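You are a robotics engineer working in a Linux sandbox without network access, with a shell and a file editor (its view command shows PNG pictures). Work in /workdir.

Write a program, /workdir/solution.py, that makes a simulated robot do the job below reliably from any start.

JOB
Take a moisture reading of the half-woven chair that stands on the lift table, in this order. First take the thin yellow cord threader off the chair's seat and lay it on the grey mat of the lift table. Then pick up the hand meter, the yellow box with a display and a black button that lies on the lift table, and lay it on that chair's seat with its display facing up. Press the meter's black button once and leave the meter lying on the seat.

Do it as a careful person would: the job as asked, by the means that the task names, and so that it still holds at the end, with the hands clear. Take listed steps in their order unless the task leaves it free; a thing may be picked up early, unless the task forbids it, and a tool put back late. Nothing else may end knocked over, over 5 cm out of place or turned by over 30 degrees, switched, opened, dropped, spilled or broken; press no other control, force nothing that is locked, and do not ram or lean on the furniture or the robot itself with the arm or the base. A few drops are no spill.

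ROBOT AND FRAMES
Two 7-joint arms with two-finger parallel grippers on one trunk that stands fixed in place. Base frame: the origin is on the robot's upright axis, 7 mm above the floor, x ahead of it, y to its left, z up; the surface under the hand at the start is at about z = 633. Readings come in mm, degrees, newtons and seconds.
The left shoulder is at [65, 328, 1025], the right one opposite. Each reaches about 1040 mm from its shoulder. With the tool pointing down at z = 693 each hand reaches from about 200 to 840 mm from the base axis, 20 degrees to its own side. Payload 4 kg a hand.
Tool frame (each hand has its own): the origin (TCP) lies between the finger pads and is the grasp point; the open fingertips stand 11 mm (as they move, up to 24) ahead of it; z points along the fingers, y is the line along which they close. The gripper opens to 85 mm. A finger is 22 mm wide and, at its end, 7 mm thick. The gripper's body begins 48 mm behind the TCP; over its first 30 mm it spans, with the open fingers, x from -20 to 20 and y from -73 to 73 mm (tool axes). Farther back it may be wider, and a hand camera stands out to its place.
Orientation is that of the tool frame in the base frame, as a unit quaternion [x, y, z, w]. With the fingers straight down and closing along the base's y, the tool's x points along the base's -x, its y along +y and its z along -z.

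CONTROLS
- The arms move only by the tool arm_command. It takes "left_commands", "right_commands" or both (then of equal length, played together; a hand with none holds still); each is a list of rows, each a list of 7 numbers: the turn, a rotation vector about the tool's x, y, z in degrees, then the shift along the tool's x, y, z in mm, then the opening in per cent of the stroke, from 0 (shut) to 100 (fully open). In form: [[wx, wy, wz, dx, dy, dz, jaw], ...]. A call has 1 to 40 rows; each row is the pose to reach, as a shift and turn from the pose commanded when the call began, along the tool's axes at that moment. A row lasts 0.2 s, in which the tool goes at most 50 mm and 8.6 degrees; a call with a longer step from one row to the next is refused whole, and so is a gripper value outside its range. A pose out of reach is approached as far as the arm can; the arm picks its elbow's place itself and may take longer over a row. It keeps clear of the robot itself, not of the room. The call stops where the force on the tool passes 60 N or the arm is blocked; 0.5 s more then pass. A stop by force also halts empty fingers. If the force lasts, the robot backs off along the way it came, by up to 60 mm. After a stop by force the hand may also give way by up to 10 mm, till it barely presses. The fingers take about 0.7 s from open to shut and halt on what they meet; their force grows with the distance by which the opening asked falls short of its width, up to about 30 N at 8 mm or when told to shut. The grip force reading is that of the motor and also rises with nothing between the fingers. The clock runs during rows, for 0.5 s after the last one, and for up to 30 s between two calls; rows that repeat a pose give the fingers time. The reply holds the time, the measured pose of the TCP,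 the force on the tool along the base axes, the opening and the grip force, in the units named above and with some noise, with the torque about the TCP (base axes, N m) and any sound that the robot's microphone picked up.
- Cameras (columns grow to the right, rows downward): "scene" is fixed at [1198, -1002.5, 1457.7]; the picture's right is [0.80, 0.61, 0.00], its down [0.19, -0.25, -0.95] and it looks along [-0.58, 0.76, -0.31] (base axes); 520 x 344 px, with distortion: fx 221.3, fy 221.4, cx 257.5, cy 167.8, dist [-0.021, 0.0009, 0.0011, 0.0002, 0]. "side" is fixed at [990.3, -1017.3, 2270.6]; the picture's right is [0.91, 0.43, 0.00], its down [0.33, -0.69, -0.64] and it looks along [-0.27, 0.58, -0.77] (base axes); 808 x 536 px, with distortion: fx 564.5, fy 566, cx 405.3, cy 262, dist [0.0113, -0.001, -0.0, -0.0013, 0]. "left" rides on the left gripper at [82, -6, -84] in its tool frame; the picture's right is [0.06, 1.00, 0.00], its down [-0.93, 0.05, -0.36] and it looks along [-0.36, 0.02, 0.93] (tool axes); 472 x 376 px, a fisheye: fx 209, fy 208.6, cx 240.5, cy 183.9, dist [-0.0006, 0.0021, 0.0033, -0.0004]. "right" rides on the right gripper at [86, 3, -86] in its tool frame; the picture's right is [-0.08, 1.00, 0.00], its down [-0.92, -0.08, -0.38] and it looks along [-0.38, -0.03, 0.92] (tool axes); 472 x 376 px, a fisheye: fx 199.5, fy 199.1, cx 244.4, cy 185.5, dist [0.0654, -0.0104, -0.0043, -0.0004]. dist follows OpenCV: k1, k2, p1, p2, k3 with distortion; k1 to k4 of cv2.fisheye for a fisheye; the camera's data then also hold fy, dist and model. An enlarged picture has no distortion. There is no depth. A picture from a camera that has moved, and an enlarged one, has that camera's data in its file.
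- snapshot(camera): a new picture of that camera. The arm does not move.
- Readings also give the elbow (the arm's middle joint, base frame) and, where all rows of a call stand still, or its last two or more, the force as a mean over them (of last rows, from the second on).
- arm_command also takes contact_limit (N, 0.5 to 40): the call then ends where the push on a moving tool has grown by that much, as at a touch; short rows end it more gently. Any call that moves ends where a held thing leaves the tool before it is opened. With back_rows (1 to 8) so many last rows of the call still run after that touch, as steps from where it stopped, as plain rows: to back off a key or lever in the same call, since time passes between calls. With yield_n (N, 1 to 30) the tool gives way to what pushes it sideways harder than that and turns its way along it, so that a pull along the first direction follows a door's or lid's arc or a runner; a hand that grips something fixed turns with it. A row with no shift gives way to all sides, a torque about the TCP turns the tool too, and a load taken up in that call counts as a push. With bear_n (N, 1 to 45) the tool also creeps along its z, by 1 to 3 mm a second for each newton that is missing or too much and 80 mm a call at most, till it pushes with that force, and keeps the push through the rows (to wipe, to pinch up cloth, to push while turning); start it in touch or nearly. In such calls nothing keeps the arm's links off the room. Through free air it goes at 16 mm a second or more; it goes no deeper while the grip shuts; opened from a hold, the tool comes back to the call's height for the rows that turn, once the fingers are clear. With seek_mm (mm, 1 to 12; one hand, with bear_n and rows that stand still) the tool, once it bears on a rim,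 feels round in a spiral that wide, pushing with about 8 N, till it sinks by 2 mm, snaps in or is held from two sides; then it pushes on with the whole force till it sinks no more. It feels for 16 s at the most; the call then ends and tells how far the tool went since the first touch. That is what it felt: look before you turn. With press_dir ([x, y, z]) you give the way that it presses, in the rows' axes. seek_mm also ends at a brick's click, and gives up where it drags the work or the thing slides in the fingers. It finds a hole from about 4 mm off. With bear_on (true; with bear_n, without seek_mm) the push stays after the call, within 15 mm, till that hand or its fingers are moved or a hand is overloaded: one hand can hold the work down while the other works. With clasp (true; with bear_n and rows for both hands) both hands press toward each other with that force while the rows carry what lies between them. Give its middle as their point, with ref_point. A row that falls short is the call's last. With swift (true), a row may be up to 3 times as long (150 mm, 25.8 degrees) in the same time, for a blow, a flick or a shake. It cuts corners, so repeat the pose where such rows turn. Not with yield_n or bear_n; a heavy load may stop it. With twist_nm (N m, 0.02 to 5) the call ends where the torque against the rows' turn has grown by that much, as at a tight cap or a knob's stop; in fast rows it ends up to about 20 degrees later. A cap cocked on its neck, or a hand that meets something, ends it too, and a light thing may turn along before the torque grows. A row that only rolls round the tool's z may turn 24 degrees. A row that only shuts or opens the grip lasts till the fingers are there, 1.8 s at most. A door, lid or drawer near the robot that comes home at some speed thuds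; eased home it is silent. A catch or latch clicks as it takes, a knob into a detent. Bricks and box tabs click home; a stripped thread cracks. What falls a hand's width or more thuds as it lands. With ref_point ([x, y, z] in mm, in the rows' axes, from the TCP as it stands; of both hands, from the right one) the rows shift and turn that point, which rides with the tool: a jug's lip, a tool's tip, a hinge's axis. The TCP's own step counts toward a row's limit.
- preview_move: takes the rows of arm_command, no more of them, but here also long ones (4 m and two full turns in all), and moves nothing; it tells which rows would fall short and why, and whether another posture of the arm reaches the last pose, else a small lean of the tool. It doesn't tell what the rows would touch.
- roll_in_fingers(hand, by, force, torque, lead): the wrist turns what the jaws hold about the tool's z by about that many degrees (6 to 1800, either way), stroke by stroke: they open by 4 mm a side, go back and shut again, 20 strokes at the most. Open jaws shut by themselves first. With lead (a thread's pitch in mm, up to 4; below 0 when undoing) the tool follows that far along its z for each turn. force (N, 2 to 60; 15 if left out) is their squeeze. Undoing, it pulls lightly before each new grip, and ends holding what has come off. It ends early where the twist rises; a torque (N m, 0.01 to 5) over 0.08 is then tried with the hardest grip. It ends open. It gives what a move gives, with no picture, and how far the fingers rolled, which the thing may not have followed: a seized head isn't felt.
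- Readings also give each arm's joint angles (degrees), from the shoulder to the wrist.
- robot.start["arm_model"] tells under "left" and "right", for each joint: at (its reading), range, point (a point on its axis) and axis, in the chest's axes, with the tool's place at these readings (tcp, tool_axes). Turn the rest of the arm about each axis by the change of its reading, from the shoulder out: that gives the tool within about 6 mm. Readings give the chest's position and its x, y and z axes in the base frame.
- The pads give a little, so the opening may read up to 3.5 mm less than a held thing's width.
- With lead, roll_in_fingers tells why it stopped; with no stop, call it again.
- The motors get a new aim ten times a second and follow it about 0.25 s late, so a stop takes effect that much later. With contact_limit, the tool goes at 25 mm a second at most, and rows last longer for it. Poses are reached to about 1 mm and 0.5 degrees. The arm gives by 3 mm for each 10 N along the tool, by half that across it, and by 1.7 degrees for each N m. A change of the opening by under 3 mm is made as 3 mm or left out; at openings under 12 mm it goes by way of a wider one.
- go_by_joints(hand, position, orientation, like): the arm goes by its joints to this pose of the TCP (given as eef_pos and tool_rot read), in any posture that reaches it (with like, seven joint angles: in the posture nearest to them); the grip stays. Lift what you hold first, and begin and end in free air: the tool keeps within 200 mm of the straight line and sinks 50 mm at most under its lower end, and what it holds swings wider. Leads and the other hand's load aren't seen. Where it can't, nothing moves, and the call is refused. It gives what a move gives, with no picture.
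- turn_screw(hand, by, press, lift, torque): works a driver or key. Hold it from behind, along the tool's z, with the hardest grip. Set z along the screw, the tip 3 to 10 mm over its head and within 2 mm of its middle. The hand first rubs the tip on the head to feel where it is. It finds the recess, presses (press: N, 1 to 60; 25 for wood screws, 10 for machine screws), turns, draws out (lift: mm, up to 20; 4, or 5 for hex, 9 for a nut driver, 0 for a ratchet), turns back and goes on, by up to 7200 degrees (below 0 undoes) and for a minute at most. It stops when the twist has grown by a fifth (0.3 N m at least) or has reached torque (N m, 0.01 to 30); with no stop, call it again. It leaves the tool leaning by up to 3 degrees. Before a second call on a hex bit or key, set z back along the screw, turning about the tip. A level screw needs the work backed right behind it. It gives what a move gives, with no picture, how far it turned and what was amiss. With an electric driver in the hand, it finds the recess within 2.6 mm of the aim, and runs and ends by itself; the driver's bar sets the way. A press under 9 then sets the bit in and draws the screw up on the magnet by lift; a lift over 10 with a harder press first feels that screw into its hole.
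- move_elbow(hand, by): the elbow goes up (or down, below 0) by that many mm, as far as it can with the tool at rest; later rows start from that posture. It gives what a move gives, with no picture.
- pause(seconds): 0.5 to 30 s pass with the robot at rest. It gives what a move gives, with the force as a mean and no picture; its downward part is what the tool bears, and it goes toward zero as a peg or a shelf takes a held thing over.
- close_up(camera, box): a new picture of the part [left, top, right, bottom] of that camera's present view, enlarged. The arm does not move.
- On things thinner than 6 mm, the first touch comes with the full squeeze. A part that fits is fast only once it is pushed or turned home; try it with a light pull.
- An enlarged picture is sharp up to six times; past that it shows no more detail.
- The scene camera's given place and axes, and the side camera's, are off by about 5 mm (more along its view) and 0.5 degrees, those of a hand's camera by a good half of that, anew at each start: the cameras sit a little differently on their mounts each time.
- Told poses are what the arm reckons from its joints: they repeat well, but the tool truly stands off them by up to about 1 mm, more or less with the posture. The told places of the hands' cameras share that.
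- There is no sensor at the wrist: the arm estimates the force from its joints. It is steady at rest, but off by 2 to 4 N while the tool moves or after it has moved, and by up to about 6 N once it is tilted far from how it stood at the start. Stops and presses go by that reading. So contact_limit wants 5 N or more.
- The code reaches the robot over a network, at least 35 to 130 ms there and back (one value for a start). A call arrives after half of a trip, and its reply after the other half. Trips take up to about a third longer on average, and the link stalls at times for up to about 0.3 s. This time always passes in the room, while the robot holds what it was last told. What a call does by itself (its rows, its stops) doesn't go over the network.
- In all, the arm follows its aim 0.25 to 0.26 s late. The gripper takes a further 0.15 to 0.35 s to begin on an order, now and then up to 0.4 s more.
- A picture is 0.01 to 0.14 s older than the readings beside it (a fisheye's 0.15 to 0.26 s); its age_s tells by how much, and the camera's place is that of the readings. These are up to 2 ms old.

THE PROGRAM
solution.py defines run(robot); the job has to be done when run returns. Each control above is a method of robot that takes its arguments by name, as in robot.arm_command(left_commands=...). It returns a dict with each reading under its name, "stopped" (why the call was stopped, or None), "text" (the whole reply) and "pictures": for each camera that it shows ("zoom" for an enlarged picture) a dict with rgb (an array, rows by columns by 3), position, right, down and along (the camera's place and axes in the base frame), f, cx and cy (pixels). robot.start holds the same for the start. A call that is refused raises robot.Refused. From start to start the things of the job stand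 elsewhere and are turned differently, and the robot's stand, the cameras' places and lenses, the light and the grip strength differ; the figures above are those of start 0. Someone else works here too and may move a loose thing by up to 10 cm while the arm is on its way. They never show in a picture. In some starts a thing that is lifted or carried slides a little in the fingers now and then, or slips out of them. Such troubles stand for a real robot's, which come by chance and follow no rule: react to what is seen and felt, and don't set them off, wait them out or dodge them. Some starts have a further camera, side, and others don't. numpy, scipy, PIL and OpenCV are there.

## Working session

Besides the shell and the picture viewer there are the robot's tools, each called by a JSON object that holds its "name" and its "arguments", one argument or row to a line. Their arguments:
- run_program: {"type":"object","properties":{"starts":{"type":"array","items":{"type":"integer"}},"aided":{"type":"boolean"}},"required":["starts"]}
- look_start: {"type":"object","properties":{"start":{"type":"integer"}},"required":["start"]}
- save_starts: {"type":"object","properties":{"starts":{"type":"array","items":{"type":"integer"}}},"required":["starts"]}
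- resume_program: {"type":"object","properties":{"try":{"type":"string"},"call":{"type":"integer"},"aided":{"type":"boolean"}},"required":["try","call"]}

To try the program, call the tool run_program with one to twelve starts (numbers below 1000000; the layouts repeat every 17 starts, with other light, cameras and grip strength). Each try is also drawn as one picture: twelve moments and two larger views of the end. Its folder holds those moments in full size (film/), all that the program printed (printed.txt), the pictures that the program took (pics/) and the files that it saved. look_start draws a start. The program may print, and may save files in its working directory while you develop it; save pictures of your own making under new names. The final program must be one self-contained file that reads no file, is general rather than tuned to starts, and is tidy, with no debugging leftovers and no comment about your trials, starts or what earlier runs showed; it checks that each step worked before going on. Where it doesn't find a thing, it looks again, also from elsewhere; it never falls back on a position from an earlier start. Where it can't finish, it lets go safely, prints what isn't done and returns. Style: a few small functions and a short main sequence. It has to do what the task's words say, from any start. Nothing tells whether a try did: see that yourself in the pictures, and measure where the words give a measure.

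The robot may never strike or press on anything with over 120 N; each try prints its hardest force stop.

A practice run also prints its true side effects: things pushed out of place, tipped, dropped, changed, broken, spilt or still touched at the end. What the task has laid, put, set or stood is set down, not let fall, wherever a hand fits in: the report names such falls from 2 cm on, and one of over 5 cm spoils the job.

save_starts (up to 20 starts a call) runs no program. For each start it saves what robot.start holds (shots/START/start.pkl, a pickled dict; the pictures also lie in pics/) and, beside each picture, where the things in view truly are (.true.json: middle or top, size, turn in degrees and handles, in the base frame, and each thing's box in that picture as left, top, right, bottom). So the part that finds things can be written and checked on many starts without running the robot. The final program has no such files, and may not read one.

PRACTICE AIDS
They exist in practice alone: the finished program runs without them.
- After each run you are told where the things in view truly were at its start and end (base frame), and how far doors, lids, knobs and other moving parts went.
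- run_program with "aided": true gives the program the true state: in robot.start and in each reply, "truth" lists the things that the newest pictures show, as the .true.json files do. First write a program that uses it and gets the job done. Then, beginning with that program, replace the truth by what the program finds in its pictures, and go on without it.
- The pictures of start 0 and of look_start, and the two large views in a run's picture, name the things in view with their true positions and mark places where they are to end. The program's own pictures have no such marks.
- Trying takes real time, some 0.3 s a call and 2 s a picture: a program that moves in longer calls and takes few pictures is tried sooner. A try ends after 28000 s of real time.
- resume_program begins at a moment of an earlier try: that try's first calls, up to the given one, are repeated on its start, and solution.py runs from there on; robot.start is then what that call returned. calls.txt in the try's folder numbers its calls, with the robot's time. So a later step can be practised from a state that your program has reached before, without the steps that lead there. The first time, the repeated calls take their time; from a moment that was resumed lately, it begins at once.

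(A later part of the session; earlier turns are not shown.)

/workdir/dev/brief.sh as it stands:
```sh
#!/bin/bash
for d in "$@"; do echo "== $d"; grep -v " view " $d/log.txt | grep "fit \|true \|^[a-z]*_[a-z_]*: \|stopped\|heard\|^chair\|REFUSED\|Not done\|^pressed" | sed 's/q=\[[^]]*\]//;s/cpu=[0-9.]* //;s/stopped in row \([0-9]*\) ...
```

{"name": "run_program", "arguments": {
  "starts": [237,301,302,303,304,305,309,310,313,315]
}}

```text
start 237: the program ran to its end; ended at 199 s after 139 calls; force stops 0; side effects: none; picture: runs/016_start237/film.png
truly, at the start (base frame, mm): cord threader middle [819.0, -247.0, 1083.0], turned -121.0 degrees; lift table mat top [611.0, -161.0, 634.0], turned -134.0 degrees; moisture meter middle [526.0, -574.0, 647.0], turned 50.0 degrees; half-woven chair middle [683.0, -214.0, 1029.0], turned -132.0 degrees; moisture meter read button middle [539.0, -585.0, 665.0], slid to -0.0 (shut 0.0, open 4.0); dark tie cord middle [386.0, -394.0, 788.0]
truly, at the end (base frame, mm): cord threader middle [483.0, -386.0, 642.0], turned -47.0 degrees; lift table mat top [611.0, -161.0, 634.0], turned -134.0 degrees; moisture meter middle [607.0, -282.0, 1086.0], turned -41.0 degrees; half-woven chair middle [683.0, -214.0, 1029.0], turned -132.0 degrees; moisture meter read button middle [595.0, -295.0, 1104.0], slid to -0.0 (shut 0.0, open 4.0); dark tie cord middle [386.0, -394.0, 788.0]
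truly, parts that move: moisture meter read button slides from 0 (shut) to 4 (open) mm: -0 at the start, -0 to 4 on the way, -0 at the end; blue pliers handle turns from 0 (shut) to 110 (open) degrees: 62 at the start, 62 to 62 on the way, 62 at the end; air stapler trigger slides from 0 (shut) to 6 (open) mm: -0 at the start, -0 to -0 on the way, -0 at the end; lift table platform slides from -200 (shut) to 120 (open) mm: -0 at the start, -0 to -0 on the way, -0 at the end; lift table outer arms turns from -30 (shut) to 25 (open) degrees: -0 at the start, -0 to -0 on the way, -0 at the end; lift table inner arms turns from -60 (shut) to 50 (open) degrees: -0 at the start, -0 to -0 on the way, -0 at the end; lift table pump pedal turns from 0 (shut) to 30 (open) degrees: -0 at the start, -0 to -0 on the way, -0 at the end
lay_meter_on_seat: the meter has slipped out of the fingers

start 301: the program ran to its end; ended at 142 s after 102 calls; force stops 0; side effects: none; picture: runs/016_start301/film.png
truly, at the start (base frame, mm): cord threader middle [798.0, -140.0, 1088.0], turned -116.0 degrees; lift table mat top [585.0, -72.0, 639.0], turned -130.0 degrees; moisture meter middle [568.0, -486.0, 652.0], turned -50.0 degrees; half-woven chair middle [661.0, -119.0, 1035.0], turned -127.0 degrees; moisture meter read button middle [555.0, -497.0, 671.0], slid to -0.0 (shut 0.0, open 4.0); dark tie cord middle [380.0, -323.0, 794.0]
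truly, at the end (base frame, mm): cord threader middle [473.0, -297.0, 647.0], turned -49.0 degrees; lift table mat top [585.0, -72.0, 639.0], turned -130.0 degrees; moisture meter middle [592.0, -192.0, 1091.0], turned -37.0 degrees; half-woven chair middle [661.0, -119.0, 1035.0], turned -127.0 degrees; moisture meter read button middle [582.0, -205.0, 1110.0], slid to -0.0 (shut 0.0, open 4.0); dark tie cord middle [380.0, -323.0, 794.0]
truly, parts that move: moisture meter read button slides from 0 (shut) to 4 (open) mm: -0 at the start, -0 to 4 on the way, -0 at the end; blue pliers handle turns from 0 (shut) to 110 (open) degrees: 62 at the start, 62 to 62 on the way, 62 at the end; air stapler trigger slides from 0 (shut) to 6 (open) mm: -0 at the start, -0 to -0 on the way, -0 at the end; lift table platform slides from -200 (shut) to 120 (open) mm: -0 at the start, -0 to -0 on the way, -0 at the end; lift table outer arms turns from -30 (shut) to 25 (open) degrees: -0 at the start, -0 to -0 on the way, -0 at the end; lift table release valve turns from 0 (shut) to 90 (open) degrees: 0 at the start, 0 to 0 on the way, 0 at the end

start 302: the program ran to its end; ended at 148 s after 104 calls; force stops 0; side effects: none; picture: runs/016_start302/film.png
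truly, at the start (base frame, mm): cord threader middle [844.0, -167.0, 1090.0], turned -114.0 degrees; lift table mat top [629.0, -104.0, 641.0], turned -128.0 degrees; moisture meter middle [601.0, -516.0, 654.0], turned 119.0 degrees; half-woven chair middle [706.0, -149.0, 1037.0], turned -126.0 degrees; moisture meter read button middle [616.0, -508.0, 673.0], slid to -0.0 (shut 0.0, open 4.0); dark tie cord middle [431.0, -360.0, 796.0]
truly, at the end (base frame, mm): cord threader middle [521.0, -334.0, 650.0], turned -57.0 degrees; lift table mat top [629.0, -104.0, 641.0], turned -128.0 degrees; moisture meter middle [629.0, -237.0, 1093.0], turned 144.0 degrees; half-woven chair middle [706.0, -149.0, 1037.0], turned -126.0 degrees; moisture meter read button middle [639.0, -223.0, 1112.0], slid to -0.0 (shut 0.0, open 4.0); dark tie cord middle [431.0, -360.0, 796.0]
truly, parts that move: moisture meter read button slides from 0 (shut) to 4 (open) mm: -0 at the start, -0 to 4 on the way, -0 at the end; blue pliers handle turns from 0 (shut) to 110 (open) degrees: 62 at the start, 62 to 62 on the way, 62 at the end; air stapler trigger slides from 0 (shut) to 6 (open) mm: -0 at the start, -0 to -0 on the way, -0 at the end; lift table platform slides from -200 (shut) to 120 (open) mm: -0 at the start, -0 to -0 on the way, -0 at the end; lift table outer arms turns from -30 (shut) to 25 (open) degrees: -0 at the start, -0 to -0 on the way, -0 at the end; lift table pump pedal turns from 0 (shut) to 30 (open) degrees: -0 at the start, -0 to -0 on the way, -0 at the end

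start 303: the program ran to its end; ended at 157 s after 105 calls; force stops 0; side effects: none; picture: runs/016_start303/film.png
truly, at the start (base frame, mm): cord threader middle [903.0, 301.0, 1097.0], turned -167.0 degrees; lift table mat top [822.0, 510.0, 648.0], turned 179.0 degrees; moisture meter middle [502.0, 300.0, 661.0], turned 149.0 degrees; half-woven chair middle [833.0, 422.0, 1043.0], turned -178.0 degrees; moisture meter read button middle [510.0, 315.0, 679.0], slid to -0.0 (shut 0.0, open 4.0); dark tie cord middle [498.0, 513.0, 802.0]
truly, at the end (base frame, mm): cord threader middle [576.0, 452.0, 656.0], turned -90.0 degrees; lift table mat top [822.0, 510.0, 648.0], turned 179.0 degrees; moisture meter middle [716.0, 428.0, 1100.0], turned 92.0 degrees; half-woven chair middle [833.0, 422.0, 1043.0], turned -178.0 degrees; moisture meter read button middle [733.0, 428.0, 1118.0], slid to -0.0 (shut 0.0, open 4.0); dark tie cord middle [498.0, 513.0, 802.0]
truly, parts that move: moisture meter read button slides from 0 (shut) to 4 (open) mm: -0 at the start, -0 to 4 on the way, -0 at the end; blue pliers handle turns from 0 (shut) to 110 (open) degrees: 62 at the start, 62 to 62 on the way, 62 at the end; air stapler trigger slides from 0 (shut) to 6 (open) mm: -0 at the start, -0 to -0 on the way, -0 at the end; lift table platform slides from -200 (shut) to 120 (open) mm: -0 at the start, -0 to -0 on the way, -0 at the end; lift table outer arms turns from -30 (shut) to 25 (open) degrees: -0 at the start, -0 to -0 on the way, -0 at the end; lift table inner arms turns from -60 (shut) to 50 (open) degrees: -0 at the start, -0 to -0 on the way, -0 at the end; lift table pump pedal turns from 0 (shut) to 30 (open) degrees: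 -0 at the start, -0 to -0 on the way, -0 at the end

start 304: the program ran to its end; ended at 154 s after 107 calls; force stops 0; side effects: none; picture: runs/016_start304/film.png
truly, at the start (base frame, mm): cord threader middle [810.0, -346.0, 1080.0], turned -125.0 degrees; lift table mat top [609.0, -244.0, 632.0], turned -139.0 degrees; moisture meter middle [457.0, -602.0, 645.0], turned 130.0 degrees; half-woven chair middle [677.0, -303.0, 1027.0], turned -136.0 degrees; moisture meter read button middle [470.0, -591.0, 663.0], slid to -0.0 (shut 0.0, open 4.0); dark tie cord middle [368.0, -460.0, 786.0]
truly, at the end (base frame, mm): cord threader middle [468.0, -508.0, 642.0], turned -125.0 degrees; lift table mat top [609.0, -244.0, 632.0], turned -139.0 degrees; moisture meter middle [585.0, -373.0, 1084.0], turned 134.0 degrees; half-woven chair middle [677.0, -303.0, 1027.0], turned -136.0 degrees; moisture meter read button middle [597.0, -362.0, 1102.0], slid to -0.0 (shut 0.0, open 4.0); dark tie cord middle [368.0, -460.0, 786.0]
truly, parts that move: moisture meter read button slides from 0 (shut) to 4 (open) mm: -0 at the start, -0 to 4 on the way, -0 at the end; floor lamp head turns from -70 (shut) to 50 (open) degrees: 0 at the start, 0 to 0 on the way, 0 at the end; blue pliers handle turns from 0 (shut) to 110 (open) degrees: 62 at the start, 62 to 62 on the way, 62 at the end; air stapler trigger slides from 0 (shut) to 6 (open) mm: -0 at the start, -0 to -0 on the way, -0 at the end; lift table platform slides from -200 (shut) to 120 (open) mm: -0 at the start, -0 to -0 on the way, -0 at the end; lift table outer arms turns from -30 (shut) to 25 (open) degrees: -0 at the start, -0 to -0 on the way, -0 at the end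; lift table inner arms turns from -60 (shut) to 50 (open) degrees: -0 at the start, -0 to -0 on the way, -0 at the end; lift table pump pedal turns from 0 (shut) to 30 (open) degrees: -0 at the start, -0 to -0 on the way, -0 at the end

start 305: the program ran to its end; ended at 155 s after 107 calls; force stops 0; side effects: none; picture: runs/016_start305/film.png
truly, at the start (base frame, mm): cord threader middle [819.0, -247.0, 1083.0], turned -121.0 degrees; lift table mat top [611.0, -161.0, 634.0], turned -134.0 degrees; moisture meter middle [526.0, -574.0, 647.0], turned 50.0 degrees; half-woven chair middle [683.0, -214.0, 1029.0], turned -132.0 degrees; moisture meter read button middle [539.0, -585.0, 665.0], slid to -0.0 (shut 0.0, open 4.0); dark tie cord middle [386.0, -394.0, 788.0]
truly, at the end (base frame, mm): cord threader middle [486.0, -382.0, 642.0], turned -45.0 degrees; lift table mat top [611.0, -161.0, 634.0], turned -134.0 degrees; moisture meter middle [610.0, -280.0, 1086.0], turned -41.0 degrees; half-woven chair middle [683.0, -214.0, 1029.0], turned -132.0 degrees; moisture meter read button middle [599.0, -293.0, 1104.0], slid to -0.0 (shut 0.0, open 4.0); dark tie cord middle [386.0, -394.0, 788.0]
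truly, parts that move: moisture meter read button slides from 0 (shut) to 4 (open) mm: -0 at the start, -0 to 4 on the way, -0 at the end; blue pliers handle turns from 0 (shut) to 110 (open) degrees: 62 at the start, 62 to 62 on the way, 62 at the end; air stapler trigger slides from 0 (shut) to 6 (open) mm: -0 at the start, -0 to -0 on the way, -0 at the end; lift table platform slides from -200 (shut) to 120 (open) mm: -0 at the start, -0 to -0 on the way, -0 at the end; lift table outer arms turns from -30 (shut) to 25 (open) degrees: -0 at the start, -0 to -0 on the way, -0 at the end; lift table inner arms turns from -60 (shut) to 50 (open) degrees: -0 at the start, -0 to -0 on the way, -0 at the end; lift table pump pedal turns from 0 (shut) to 30 (open) degrees: -0 at the start, -0 to -0 on the way, -0 at the end

start 309: the program ran to its end; ended at 158 s after 105 calls; force stops 0; side effects: none; picture: runs/016_start309/film.png
truly, at the start (base frame, mm): cord threader middle [879.0, 434.0, 1097.0], turned -161.0 degrees; lift table mat top [778.0, 635.0, 649.0], turned -175.0 degrees; moisture meter middle [452.0, 398.0, 662.0], turned 10.0 degrees; half-woven chair middle [797.0, 548.0, 1044.0], turned -173.0 degrees; moisture meter read button middle [455.0, 381.0, 680.0], slid to -0.0 (shut 0.0, open 4.0); dark tie cord middle [455.0, 605.0, 803.0]
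truly, at the end (base frame, mm): cord threader middle [540.0, 553.0, 656.0], turned -94.0 degrees; lift table mat top [778.0, 635.0, 649.0], turned -175.0 degrees; moisture meter middle [674.0, 542.0, 1101.0], turned 98.0 degrees; half-woven chair middle [797.0, 548.0, 1044.0], turned -173.0 degrees; moisture meter read button middle [691.0, 545.0, 1119.0], slid to -0.0 (shut 0.0, open 4.0); dark tie cord middle [455.0, 605.0, 803.0]
truly, parts that move: moisture meter read button slides from 0 (shut) to 4 (open) mm: -0 at the start, -0 to 4 on the way, -0 at the end; blue pliers handle turns from 0 (shut) to 110 (open) degrees: 62 at the start, 62 to 62 on the way, 62 at the end; lift table platform slides from -200 (shut) to 120 (open) mm: -0 at the start, -0 to -0 on the way, -0 at the end; air stapler trigger slides from 0 (shut) to 6 (open) mm: -0 at the start, -0 to -0 on the way, -0 at the end; lift table outer arms turns from -30 (shut) to 25 (open) degrees: -0 at the start, -0 to -0 on the way, -0 at the end; lift table inner arms turns from -60 (shut) to 50 (open) degrees: -0 at the start, -0 to -0 on the way, -0 at the end; lift table pump pedal turns from 0 (shut) to 30 (open) degrees: -0 at the start, -0 to -0 on the way, -0 at the end

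start 310: the program ran to its end; ended at 150 s after 103 calls; force stops 0; side effects: none; picture: runs/016_start310/film.png
truly, at the start (base frame, mm): cord threader middle [828.0, -177.0, 1092.0], turned -122.0 degrees; lift table mat top [622.0, -88.0, 644.0], turned -135.0 degrees; moisture meter middle [551.0, -455.0, 657.0], turned -133.0 degrees; half-woven chair middle [693.0, -142.0, 1039.0], turned -133.0 degrees; moisture meter read button middle [539.0, -443.0, 675.0], slid to -0.0 (shut 0.0, open 4.0); dark tie cord middle [393.0, -317.0, 798.0]
truly, at the end (base frame, mm): cord threader middle [491.0, -300.0, 651.0], turned -44.0 degrees; lift table mat top [622.0, -88.0, 644.0], turned -135.0 degrees; moisture meter middle [605.0, -221.0, 1096.0], turned 137.0 degrees; half-woven chair middle [693.0, -142.0, 1039.0], turned -133.0 degrees; moisture meter read button middle [617.0, -208.0, 1114.0], slid to -0.0 (shut 0.0, open 4.0); dark tie cord middle [393.0, -317.0, 798.0]
truly, parts that move: moisture meter read button slides from 0 (shut) to 4 (open) mm: -0 at the start, -0 to 4 on the way, -0 at the end; blue pliers handle turns from 0 (shut) to 110 (open) degrees: 62 at the start, 62 to 62 on the way, 62 at the end; air stapler trigger slides from 0 (shut) to 6 (open) mm: -0 at the start, -0 to -0 on the way, -0 at the end; lift table platform slides from -200 (shut) to 120 (open) mm: -0 at the start, -0 to -0 on the way, -0 at the end; lift table outer arms turns from -30 (shut) to 25 (open) degrees: -0 at the start, -0 to -0 on the way, -0 at the end; lift table inner arms turns from -60 (shut) to 50 (open) degrees: -0 at the start, -0 to -0 on the way, -0 at the end

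start 313: the program ran to its end; ended at 150 s after 102 calls; force stops 0; side effects: none; picture: runs/016_start313/film.png
truly, at the start (base frame, mm): cord threader middle [775.0, -288.0, 1080.0], turned -125.0 degrees; lift table mat top [575.0, -185.0, 632.0], turned -139.0 degrees; moisture meter middle [460.0, -559.0, 645.0], turned 52.0 degrees; half-woven chair middle [642.0, -244.0, 1027.0], turned -137.0 degrees; moisture meter read button middle [474.0, -569.0, 663.0], slid to -0.0 (shut 0.0, open 4.0); dark tie cord middle [332.0, -399.0, 786.0]
truly, at the end (base frame, mm): cord threader middle [427.0, -398.0, 639.0], turned -62.0 degrees; lift table mat top [575.0, -185.0, 632.0], turned -139.0 degrees; moisture meter middle [562.0, -303.0, 1084.0], turned -47.0 degrees; half-woven chair middle [642.0, -244.0, 1027.0], turned -137.0 degrees; moisture meter read button middle [550.0, -314.0, 1102.0], slid to -0.0 (shut 0.0, open 4.0); dark tie cord middle [332.0, -399.0, 786.0]
truly, parts that move: moisture meter read button slides from 0 (shut) to 4 (open) mm: -0 at the start, -0 to 4 on the way, -0 at the end; air stapler trigger slides from 0 (shut) to 6 (open) mm: -0 at the start, -0 to -0 on the way, -0 at the end; blue pliers handle turns from 0 (shut) to 110 (open) degrees: 62 at the start, 62 to 62 on the way, 62 at the end; lift table platform slides from -200 (shut) to 120 (open) mm: -0 at the start, -0 to -0 on the way, -0 at the end; lift table outer arms turns from -30 (shut) to 25 (open) degrees: -0 at the start, -0 to -0 on the way, -0 at the end; lift table inner arms turns from -60 (shut) to 50 (open) degrees: -0 at the start, -0 to -0 on the way, -0 at the end; lift table pump pedal turns from 0 (shut) to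 30 (open) degrees: -0 at the start, -0 to -0 on the way, -0 at the end

start 315: the program ran to its end; ended at 164 s after 118 calls; force stops 0; side effects: none; picture: runs/016_start315/film.png
truly, at the start (base frame, mm): cord threader middle [813.0, -231.0, 1090.0], turned -120.0 degrees; lift table mat top [605.0, -147.0, 642.0], turned -134.0 degrees; moisture meter middle [526.0, -545.0, 655.0], turned 37.0 degrees; half-woven chair middle [677.0, -200.0, 1037.0], turned -131.0 degrees; moisture meter read button middle [536.0, -559.0, 674.0], slid to -0.0 (shut 0.0, open 4.0); dark tie cord middle [382.0, -383.0, 796.0]
truly, at the end (base frame, mm): cord threader middle [469.0, -362.0, 649.0], turned -34.0 degrees; lift table mat top [605.0, -147.0, 642.0], turned -134.0 degrees; moisture meter middle [608.0, -270.0, 1094.0], turned -41.0 degrees; half-woven chair middle [679.0, -201.0, 1037.0], turned -132.0 degrees; moisture meter read button middle [597.0, -282.0, 1113.0], slid to -0.0 (shut 0.0, open 4.0); dark tie cord middle [381.0, -386.0, 799.0]
truly, parts that move: moisture meter read button slides from 0 (shut) to 4 (open) mm: -0 at the start, -0 to 4 on the way, -0 at the end; blue pliers handle turns from 0 (shut) to 110 (open) degrees: 62 at the start, 62 to 62 on the way, 62 at the end; air stapler trigger slides from 0 (shut) to 6 (open) mm: -0 at the start, -0 to -0 on the way, -0 at the end; lift table platform slides from -200 (shut) to 120 (open) mm: -0 at the start, -0 to -0 on the way, -0 at the end; lift table outer arms turns from -30 (shut) to 25 (open) degrees: -0 at the start, -0 to -0 on the way, -0 at the end; lift table release valve turns from 0 (shut) to 90 (open) degrees: 0 at the start, 0 to 0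 on the way, 0 at the end; lift table pump pedal turns from 0 (shut) to 30 (open) degrees: -0 at the start, -0 to -0 on the way, -0 at the end
lay_threader_on_mat: the cord threader has not stayed in the fingers
```

```bash
cd /workdir/dev && for n in 237 304 315; do echo "=== $n"; W=160 ./brief.sh ../runs/016_start$n; done
```

```text
=== 237
== ../runs/016_start237
12 t=26.2 arm_c p=[103.9 -7.7 469.1] z=[-16. 9. -98.] gap=0.0 F=[-1.6 0.3 -0.5] touch
 fit thr [-93.8 118.2 446. 10.2] 0.97 [73 76] err 
 fit thr [-92.8 119.7 446. 10.4] 0.94 [68 75] err 
 fit thr [-92.8 119.5 446. 10.5] 0.93 [63 76] err 
28 t=43.4 arm_c p=[-88.7 109. 467.7] z=[-58. 50. -64.] gap=50.0 F=[ 1.9 -2. 1.5] touch
32 t=49.1 arm_c p=[-88.5 108.7 467. ] z=[-58. 50. -64.] gap=32.0 F=[ 1.8 -2.3 1.9] touch
 fit thr [-64. 95.3 505.7 -22.5] 0.90 [81 35] err 
47 t=73.9 arm_c p=[261.7 -65.9 30.3] z=[ -6. -72. -69.] gap=21.9 F=[-2. -2. 0.] touch
 fit thr [259.4 -70.3 6. 84.8] 0.94 [86 72] err 
 fit meter [374.2 128.1 13. -88.8] 0.97 [80 81 77] err 
 fit meter [374.8 126.5 13. -88.9] 1.00 [81 69 76] err 
 fit meter [374.6 126.6 13. -88.8] 0.99 [79 72 68] err 
72 t=104.5 arm_c p=[374.9 119.2 63.2] z=[ 0. -34. -94.] gap=32.8 F=[-2.4 -1.5 0.5] stopped in row 1 (right hand): the held thing left the tool; the commanded po
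 fit meter [378.2 115.1 46.2 -86.2] 0.80 [66 57 59] err 
lay_meter_on_seat: the meter has slipped out of the fingers
 fit meter [408.5 137.7 13. 78.4] 0.90 [19 17 29] err 
 fit meter [377.3 128.6 13. -87.1] 0.98 [78 78 77] err 
 fit meter [377.6 126.4 13. -86.5] 1.00 [81 67 75] err 
 fit meter [377.5 126.9 13. -86.2] 1.00 [80 73 67] err 
 fit meter [375.1 141.9 95.4 -87.2] 0.97 [72 66 75] err 
113 t=167.8 arm_c p=[102.2 -12.5 472.4] z=[-34. -0. -94.] gap=50.0 F=[-0.2 -0.2 -0.4] touch
 fit meter [111. -11.3 451.6 179.8] 0.99 [80 71 75] err 
 fit meter [110.8 -11.7 453. 179.9] 0.99 [79 72 76] err 
 fit meter [111.6 -11.9 453. 179.8] 0.99 [76 74 73] err 
 fit meter [111.3 -12. 453. 179.8] 0.99 [79 73 72] err 
131 t=185.3 arm_c p=[119. -11.8 496.2] z=[-33. 10. -94.] gap=0.0 F=[-2.9 -2.2 14.2] heard: click
 fit meter [111.8 -12. 453. 180. ] 0.99 [77 67 78] err 
chair [ 685.3 -212.8 634.1] -131.4 None
=== 304
== ../runs/016_start304
12 t=27.5 arm_c p=[104.6 -7.3 456.9] z=[-15. 9. -98.] gap=0.0 F=[0. 0.9 1. ] touch
 fit thr [ -38.7 128.6 446. -181.9] 0.96 [26 44] err 
 fit thr [ 118.9 110.2 6. -175.6] 0.90 [0 7] err 
 fit thr [-100.5 121.6 446. 10.2] 1.05 [68 79] err 
 fit thr [-93.7 117.2 446. 11. ] 1.00 [66 75] err 
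 fit thr [-95.3 117. 446. 11. ] 1.04 [69 74] err 
30 t=46.0 arm_c p=[-93.4 106.9 469. ] z=[-46. 46. -76.] gap=50.3 F=[-1.3 2.4 1.1] touch
34 t=52.4 arm_c p=[-92.9 107.6 468.5] z=[-45. 46. -76.] gap=32.3 F=[-1.4 1.5 1.5] touch
 fit thr [-83.7 99.1 508.1 -26.5] 1.03 [82 74] err 
49 t=80.6 arm_c p=[272.6 3.2 36. ] z=[-60. -9. -79.] gap=22.8 F=[-2.9 2.3 2.3] touch
 fit thr [264.2 -0.1 6. 10.3] 1.02 [85 76] err 
 fit meter [365.4 68.3 13. -3.9] 0.99 [64 2 73] err 
 fit meter [360.2 64.2 13. -3.8] 1.06 [79 52 74] err 
 fit meter [360.9 64.9 13. -4.3] 1.07 [72 53 72] err 
 fit meter [380.2 66.4 95.3 -3.3] 1.08 [68 39 70] err 
81 t=122.1 arm_c p=[132. -9.7 469.9] z=[-34. 1. -94.] gap=50.0 F=[-0.9 1. 1.3] touch
 fit meter [110.1 -11.2 451.6 -0.6] 1.07 [79 50 76] err 
 fit meter [109.7 -11.6 453. -0.6] 1.06 [79 48 75] err 
 fit meter [111. -13. 453. -0.5] 1.04 [79 48 78] err 
 fit meter [112. -13.3 453. -0.4] 1.03 [75 47 74] err 
99 t=140.4 arm_c p=[ 99.3 -12.5 496.2] z=[-34. 10. -94.] gap=0.0 F=[-3.1 0.2 12.4] heard: click
 fit meter [111.1 -13.2 453. -0.6] 1.03 [79 49 77] err 
chair [ 672.8 -302.5 632.2] -136.1 None
=== 315
== ../runs/016_start315
10 t=25.3 arm_c p=[104.3 -7.9 472.1] z=[-15. 9. -98.] gap=0.0 F=[-1.7 0.1 -0.3] touch
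 fit thr [-97.3 108.8 446. 10.2] 0.98 [76 77] err 
 fit thr [-99.9 110.1 446. 10.5] 0.93 [69 76] err 
 fit thr [-100. 109.6 446. 10.7] 0.91 [71 66] err 
26 t=43.3 arm_c p=[-96.4 98.9 468. ] z=[-58. 50. -65.] gap=50.4 F=[-0.3 -1.1 0.2] touch
30 t=49.1 arm_c p=[-96.9 97.8 475.5] z=[-58. 50. -65.] gap=8.0 F=[-1.3 0.3 -0.3] touch
lay_threader_on_mat: the thr has not stayed in the fingers
 fit thr [-97.5 116.5 446. -3.4] 0.94 [72 74] err 
 fit thr [-96.9 118.2 446. -3.3] 0.95 [72 73] err 
 fit thr [-96.5 117.8 446. -3.3] 0.90 [73 72] err 
 fit thr [-73.4 88.9 503.8 -9.7] 0.90 [79 43] err 
58 t=90.4 arm_c p=[256.3 -74.5 33.9] z=[-11. -67. -73.] gap=26.9 F=[-2.4 1.2 1.2] touch
 fit thr [262.4 -78.4 6. 97.2] 0.95 [84 75] err 
 fit meter [272.9 -87. 13. 183. ] 1.02 [20 29 37] err 
 fit meter [ 362.8 125.7 13. -101.8] 0.98 [84 72 78] err 
 fit meter [ 359.8 126.6 13. -102. ] 0.99 [85 44 77] err 
 fit meter [ 360.1 126.4 13. -102.1] 0.99 [82 51 71] err 
 fit meter [ 369.3 140.2 93.4 -102. ] 0.98 [78 47 74] err 
91 t=132.0 arm_c p=[101.1 -7.9 486.3] z=[-34. -0. -94.] gap=49.9 F=[-0.3 -0.8 0.4] touch
92 t=133.3 arm_c p=[101.3 -8. 486.2] z=[-34. -0. -94.] gap=49.9 F=[ 0.8 -0.9 0.8] touch
 fit meter [106.3 -11.9 451.6 179.9] 0.98 [85 25 79] err 
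 fit meter [106.8 -11.8 453. 179.8] 0.98 [86 23 76] err 
 fit meter [105.8 -12.9 453. 179.2] 0.98 [82 26 78] err 
 fit meter [105.4 -13.3 453. 179.9] 0.97 [84 24 78] err 
110 t=150.4 arm_c p=[113. -12.5 495.7] z=[-33. 10. -94.] gap=0.0 F=[-0.5 -2.4 12.3] heard: click
 fit meter [105.3 -13.2 453. 179. ] 0.99 [83 26 78] err 
chair [ 674.9 -205.1 642.6] -131.5 None
```

```bash
cd /workdir/dev && cat parts/a_head.py parts/b_see.py
```

```text
"""Takes a moisture reading of the half-woven chair on the lift table.

Places are in mm in the chair's frame, which is found anew by the cameras: the origin lies
on the mat under the chair, x points to the table's end with the tools, y to the backrest
and z up. Poses are 4 x 4 matrices; most functions also take whole stacks of them.
"""
from collections import namedtuple
from contextlib import contextmanager, suppress

import cv2
import numpy as np
from numpy.linalg import inv, norm
from scipy.spatial.transform import Rotation

RNG = np.random.default_rng(0)


def both_sides(rods):
    return np.vstack([rods, np.multiply(rods, [-1, 1, 1, -1, 1, 1, 1])])


# Rods are (one end, other end, radius); balls are (middle, radius).
BARE_WOOD = both_sides([
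    (225, -194, 30, 226, -194, 350, 16), (178, 132, 30, 178, 132, 400, 15.5),  # legs
    (180, 144, 520, 184, 186, 730, 15), (221, -170, 301, 181, 105, 300, 8.5),  # post, rung
    (200, -172, 160, 25, -31, 158, 10.5), (150, 108, 160, 25, 11, 159, 10.5),  # cross
    (5, -194, 421, 55, -194, 421, 12), (5, 131, 428, 55, 131, 428, 13),  # seat rails
    (206, -62, 437, 192, 45, 437, 12), (160, 180, 712, 10, 200, 716, 36),  # side rail, crest
    (160, 153, 547, 85, 165, 547, 12), (75, 166, 547, 10, 169, 547, 12)])  # back rail
FURNITURE = np.vstack([both_sides([
    (226, -194, 0, 226, -194, 428, 25), (178, 132, 0, 178, 132, 460, 18),
    (178, 132, 460, 186, 195, 770, 20), (224, -190, 300, 180, 130, 300, 16),
    (226, -194, 160, -178, 132, 160, 13), (220, -190, 434, 182, 130, 434, 20),
    (226, -194, 421, 0, -194, 421, 19), (178, 131, 428, 0, 131, 428, 19),
    (160, -175, 410, 140, 110, 410, 30), (100, -175, 410, 90, 110, 410, 30),
    (30, -175, 410, 30, 110, 410, 30), (178, 150, 547, 0, 170, 547, 14),
    (182, 165, 600, 0, 180, 600, 14), (182, 172, 650, 0, 188, 650, 14),
    (185, 180, 700, 0, 196, 700, 14), (185, 188, 740, 0, 205, 760, 16)]),
    (437, -78, 15, 235, -121, 299, 3),  # tie cord
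    (235, 255, 15, 390, 245, 15, 22), (235, 330, 20, 400, 320, 20, 28),  # stapler
    (920, -150, 190, 920, -900, 190, 80)])  # workbench
TRUNK = np.array([(110, -420, 712, 110, 420, 712, 42), (0, -420, 690, 0, 420, 690, 70),
                  (-50, 0, 700, -50, 0, 1600, 45), (0, -50, 1580, 0, 50, 1580, 90)])
HAND = np.array([(0, 45, -62, 27), (0, -45, -62, 27), (0, 0, -110, 41), (0, 0, -160, 39),
                 (0, 0, -210, 40), (0, 0, -260, 48), (84, 0, -98, 21), (-32, 0, -100, 24),
                 (55, 26, -153, 24), (55, -26, -153, 24)])
FINGERS = np.array([(0, 45, -12, 25), (0, -45, -12, 25), (0, 0, 5, 22)])

# A level is (height, lowest x and y, highest x and y).
SEAT = (440, (-250, -220), (250, 170))
TABLE = (0, (-60, -255), (455, 350))
MAT = (0, (130, -230), (400, 235))
MAT_FRONT = (0, (190, -205), (380, 25))
WOVEN_BAND = (110, -11, 438.6)
# A lookout is (place to look at, distance).
LOOKOUTS = np.array([(20, 20, 440, 300), (300, 0, 0, 540), (-100, 0, 440, 300),
                     (330, 170, 0, 320), (300, -130, 0, 320), (130, -20, 0, 330)])

# A thing's x runs along it and its y is gripped. Patches make up its look from above:
# (x, z, half length, half width, half height, weight), negative for a spot in the yellow.
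Thing = namedtuple('Thing', 'name width height areas patches balls')
THREADER = Thing('cord threader', 22, 12, (200, 2800),
                 np.array([(0, 0, 20, 11, 3, 1), (50, 0, 30, 2.5, 0, 1)]),  # handle, shank
                 np.array([(0, 0, 0, 20), (30, 0, 0, 12), (70, 0, 0, 12)]))
METER = Thing('meter', 50, 26, (1200, 14000),
              np.array([(0, 0, 59, 24.5, 8, 3), (30, 13, 11, 19, 0, -1),  # box, display
                        (-10.5, 18, 8, 8, 4, -1)]),  # button
              np.array([(-38, 0, 0, 28), (0, 0, 0, 28), (42, 0, 0, 28)]))
BUTTON = (-10.5, 0, 23)


class Trouble(Exception):
    """A step did not work."""


# ---------------------------------------------------------------- geometry

def unit(vectors):
    return vectors / (norm(vectors, axis=-1, keepdims=True) + 1e-9)


def heading(vectors):
    return np.degrees(np.arctan2(vectors[..., 1], vectors[..., 0]))


def grid(*ranges):
    return np.stack(np.meshgrid(*ranges), -1).reshape(-1, len(ranges)).astype(float)


def shift(x=0, y=0, z=0):
    at = np.stack(np.broadcast_arrays(x, y, z), -1)
    pose = np.tile(np.eye(4), at.shape[:-1] + (1, 1))
    pose[..., :3, 3] = at
    return pose


def above(poses, height=28):
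    return shift(z=height) @ poses


def turn(axis, degrees):
    i, j = {'x': (1, 2), 'y': (2, 0), 'z': (0, 1)}[axis]
    pose, angle = shift(np.zeros_like(degrees)), np.radians(degrees)
    pose[..., i, i] = pose[..., j, j] = np.cos(angle)
    pose[..., j, i], pose[..., i, j] = np.sin(angle), -np.sin(angle)
    return pose


def posed(values):
    """The pose of x, y, z, yaw and, where given, pitch and roll."""
    pose = shift(*values.T[:3])
    for axis, degrees in zip('zyx', values.T[3:]):
        pose = pose @ turn(axis, degrees)
    return pose


def rotated(pose, vectors):
    return vectors @ np.swapaxes(pose[..., :3, :3], -1, -2)


def moved(pose, points):
    return rotated(pose, np.atleast_2d(points)) + pose[..., None, :3, 3]


def rod_distance(points, rods):
    flat, rods = np.float32(points).reshape(-1, 3), np.float32(rods)
    end, span = rods[:, :3], rods[:, 3:6] - rods[:, :3]
    along, length = flat @ span.T - (end * span).sum(1), (span ** 2).sum(1)
    share = np.clip(along / length, 0, 1)
    square = ((flat ** 2).sum(1)[:, None] - 2 * flat @ end.T + (end ** 2).sum(1)
              + share * (share * length - 2 * along))
    return (np.sqrt(np.abs(square)) - rods[:, 6]).min(1).reshape(points.shape[:-1])


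def depth_inside(level, points):
    return np.minimum(points[..., :2] - level[1], level[2] - points[..., :2]).min(-1)


def improve(score, pool, spread, rounds, keep=12, brood=120):
    """Breeds the best rows of the pool, ever more finely; gives the best and its score."""
    marks = score(pool)
    for scale in np.geomspace(1, 0.06, rounds):
        best = np.argsort(-marks)[:keep]
        pool, marks = pool[best], marks[best]
        a, b, c = pool[RNG.integers(len(pool), size=(3, brood))]
        young = a + (b - c) * RNG.random((brood, 1)) + RNG.normal(size=a.shape) * spread * scale
        pool, marks = np.vstack([pool, young]), np.r_[marks, score(young)]
    return pool[marks.argmax()], marks.max()


# ---------------------------------------------------------------- pictures

def camera_pose(picture):
    axes = [picture[key] for key in ('right', 'down', 'along', 'position')]
    return np.vstack([np.transpose(axes), (0, 0, 0, 1)])


def in_frame(picture, frame=np.eye(4)):
    return dict(picture, pose=inv(frame) @ camera_pose(picture))


def project(picture, points):
    pose = picture['pose']
    x, y, z = np.moveaxis((points - pose[:3, 3]) @ pose[:3, :3], -1, 0)
    off_axis = np.hypot(x, y) + 1e-9
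    if picture.get('model') == 'fisheye':
        radius, terms = np.arctan2(off_axis, np.maximum(z, 0)), picture['dist']
    else:
        radius, terms = off_axis / np.maximum(z, 1e-3), picture.get('dist', ())[:2]
    scale = radius * np.polyval([*terms[::-1], 1], np.minimum(radius, 1.8) ** 2) / off_axis
    return np.stack([picture['cx'] + picture['f'] * x * scale,
                     picture['cy'] + picture.get('fy', picture['f']) * y * scale], -1)


def sample(image, pixels):
    return cv2.remap(image, np.float32(pixels), None, cv2.INTER_LINEAR)


def cells(level, size):
    """The places of a level's cells, laid out like the pixels of a picture."""
    height, low, high = level
    x, y = np.meshgrid(*(np.arange(a, b, size) for a, b in zip(low, high)))
    return np.dstack([x, y, np.full(x.shape, height + 6.0)])


def edge_map(picture, blur_mm):
    """For each pixel: the direction of an edge (its angle doubled) and a warm tint."""
    light = cv2.GaussianBlur(np.log(np.float32(picture['rgb']) + 15), (0, 0), 0.8)
    dx, dy = cv2.Sobel(light, -1, 1, 0) / 8, cv2.Sobel(light, -1, 0, 1) / 8
    xx, yy, xy = (dx * dx).sum(2), (dy * dy).sum(2), (dx * dy).sum(2)
    warm = np.clip(4 * (light[..., 0] - light[..., 2]), 0, 1)
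    layers = np.dstack([(yy - xx) / (xx + yy + 0.01), -2 * xy / (xx + yy + 0.01), warm])
    distance = 600 if picture.get('model') == 'fisheye' else 1300
    return cv2.GaussianBlur(layers, (0, 0), max(0.5, blur_mm * picture['f'] / distance))


def chair_scorer(pictures, blur_mm):
    """Rates rows of x, y, z, yaw (base frame) by the edges along the chair's bare wood."""
    spans = BARE_WOOD[:, 3:6] - BARE_WOOD[:, :3]
    counts = 2 + np.int32(norm(spans, axis=1) / (15 + 3 * blur_mm))
    dots = np.vstack([np.linspace(rod[:3], rod[3:6], n) for rod, n in zip(BARE_WOOD, counts)])
    ways, radii = np.repeat(unit(spans), counts, 0), np.repeat(BARE_WOOD[:, 6:], counts, 0)
    maps = [(in_frame(picture), edge_map(picture, blur_mm)) for picture in pictures]

    def match(picture, edges, chairs):
        points, along = moved(chairs, dots), rotated(chairs, ways)
        across = unit(np.cross(points - picture['position'], along)) * radii
        middle = project(picture, points)
        side, ahead = (project(picture, points + way) - middle for way in (across, along))
        angle = 2 * np.arctan2(ahead[..., 1], ahead[..., 0])
        seen = sample(edges, middle + side) + sample(edges, middle - side)
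        aligned = seen[..., 0] * np.cos(angle) + seen[..., 1] * np.sin(angle)
        return (aligned * (0.3 + sample(edges, middle)[..., 2])).mean(1)

    return lambda pool: np.concatenate([
        np.mean([match(*pair, posed(part)) for pair in maps], 0)
        for part in np.array_split(pool, len(pool) // 1000 + 1)])


def find_chair(pictures):
    """Searches all the space before the robot; gives x, y, z, yaw and how well they fit."""
    pool = grid(range(300, 1150, 40), range(-800, 801, 40), [640], range(0, 360, 12))
    for blur_mm, keep, brood in ((20, 800, 12), (10, 200, 20), (6, 40, 40)):
        best = pool[np.argsort(-chair_scorer(pictures, blur_mm)(pool))[:keep]]
        scatter = RNG.normal(size=(keep * brood, 4)) * blur_mm * [0.7, 0.7, 0.4, 0.2]
        pool = np.vstack([best, np.repeat(best, brood, 0) + scatter])
    return improve(chair_scorer(pictures, 3), pool, [5, 5, 5, 1], 10)


def refit_chair(pictures, guess):
    for blur_mm in (6, 2):
        spread = np.multiply(blur_mm, [1.3, 1.3, 1.3, 0.2])
        guess, _ = improve(chair_scorer(pictures, blur_mm), guess[None], spread, 14)
    return guess


def yellow_map(picture, place):
    """For each pixel: how surely it shows a yellow thing; what is washed out may be one."""
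    def square(mm):
        pixels = int(mm * picture['f'] / norm(picture['pose'][:3, 3] - place))
        return np.ones((pixels | 1, pixels | 1))

    rgb = cv2.GaussianBlur(np.float32(picture['rgb']), (0, 0), 0.7)
    lime = np.log(rgb + 15) @ np.float32([-1.4, 2.4, -1])
    lime -= np.median(lime)
    share = lime / np.maximum(0.4, cv2.dilate(lime, square(26)))
    broad = cv2.morphologyEx(rgb[..., 1], cv2.MORPH_OPEN, square(8))
    glare = np.clip(6 * (broad / max(200, broad.max()) - 0.74), 0, 0.7)
    return np.clip(4 * share - 1.2, glare, 1)


def contrasts(picture, yellow, thing, pool):
    """For rows of x, y, z, yaw and size: how much yellower each patch is than its border."""
    poses, patches = posed(pool[:, :4]), thing.patches[:, None] * pool[:, 4, None, None, None]
    eye = moved(inv(poses), picture['pose'][:3, 3])[:, None]
    outline = patches[..., 2:4] + patches[..., 4:5] * np.abs(eye[..., :2] / eye[..., 2:])
    depth = np.linspace(0, 1, 160)[:, None]
    sides, quarters = np.abs(depth * 98.27 % 1 - [0, 1]), np.tile(grid((-1, 1), (-1, 1)), (40, 1))

    def share(halves):
        on_rims = np.minimum(halves, halves.sum(-1, keepdims=True) * sides) * quarters
        x, y = np.moveaxis(on_rims, -1, 0)
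        dots = np.stack(np.broadcast_arrays(patches[..., 0] + x, y, patches[..., 1]), -1)
        pixels = project(picture, moved(poses, dots.reshape(len(pool), -1, 3)))
        return sample(yellow, pixels).reshape(x.shape).mean(2)

    return share(outline * depth ** 0.3) - share(outline + 7 * depth)


def fit_thing(picture, thing, pool):
    """Improves rows of x, y, z, yaw and size; gives the best and how plain its patches are."""
    yellow, weights = yellow_map(picture, pool[:, :3].mean(0)), thing.patches[:, 5]

    def score(rows):
        odd_size = np.maximum(0, np.abs(rows[:, 4] - 1) - 0.1)
        return contrasts(picture, yellow, thing, rows) @ unit(weights) - 3 * odd_size

    best, _ = improve(score, pool, [4, 4, 0, 5, 0.03], 12)
    return best, contrasts(picture, yellow, thing, best[None])[0] * np.sign(weights)


def guesses(picture, thing, level):
    """Rows of x, y, z, yaw and size that lay the thing over the yellow blobs of a level."""
    places = cells(level, 2)
    yellow = sample(yellow_map(picture, places.mean((0, 1))), project(picture, places))
    _, blobs = cv2.connectedComponents(np.uint8(yellow > 0.71))
    pool = np.empty((0, 5))
    for label, area in enumerate(4 * np.bincount(blobs.ravel())):
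        if thing.areas[0] < area < thing.areas[1]:
            here, there = RNG.choice(places[blobs == label], (2, 1000))
            middles = here.mean(0) + (here - here.mean(0)) * RNG.random((1000, 1))
            middles[:, 2] = level[0] + thing.height / 2
            pool = np.vstack([pool, np.c_[middles, heading(there - here), np.ones(1000)]])
    return RNG.permutation(pool)[:8000]


def clutter_map(picture):
    """Gives a function that tells for places on the mat how much lies on and near them."""
    rgb = sample(np.float32(picture['rgb']), project(picture, cells(MAT, 1)))
    rgb = cv2.morphologyEx(cv2.GaussianBlur(rgb, (0, 0), 1), cv2.MORPH_CLOSE, np.ones((9, 9)))
    light = np.log(rgb + 10)
    grey = light.mean(2)
    tint = light - grey[..., None]
    contrast = grey - cv2.medianBlur(np.uint8(45 * grey), 81) / 45
    coloured = norm(tint - np.median(tint, (0, 1)), axis=2) > 0.15
    taken = coloured | (contrast > 0.23) | (contrast < -0.35)
    clutter = cv2.GaussianBlur(np.float32(taken), (0, 0), 5)
    return lambda points: sample(clutter, points[..., :2] - MAT[1])
```

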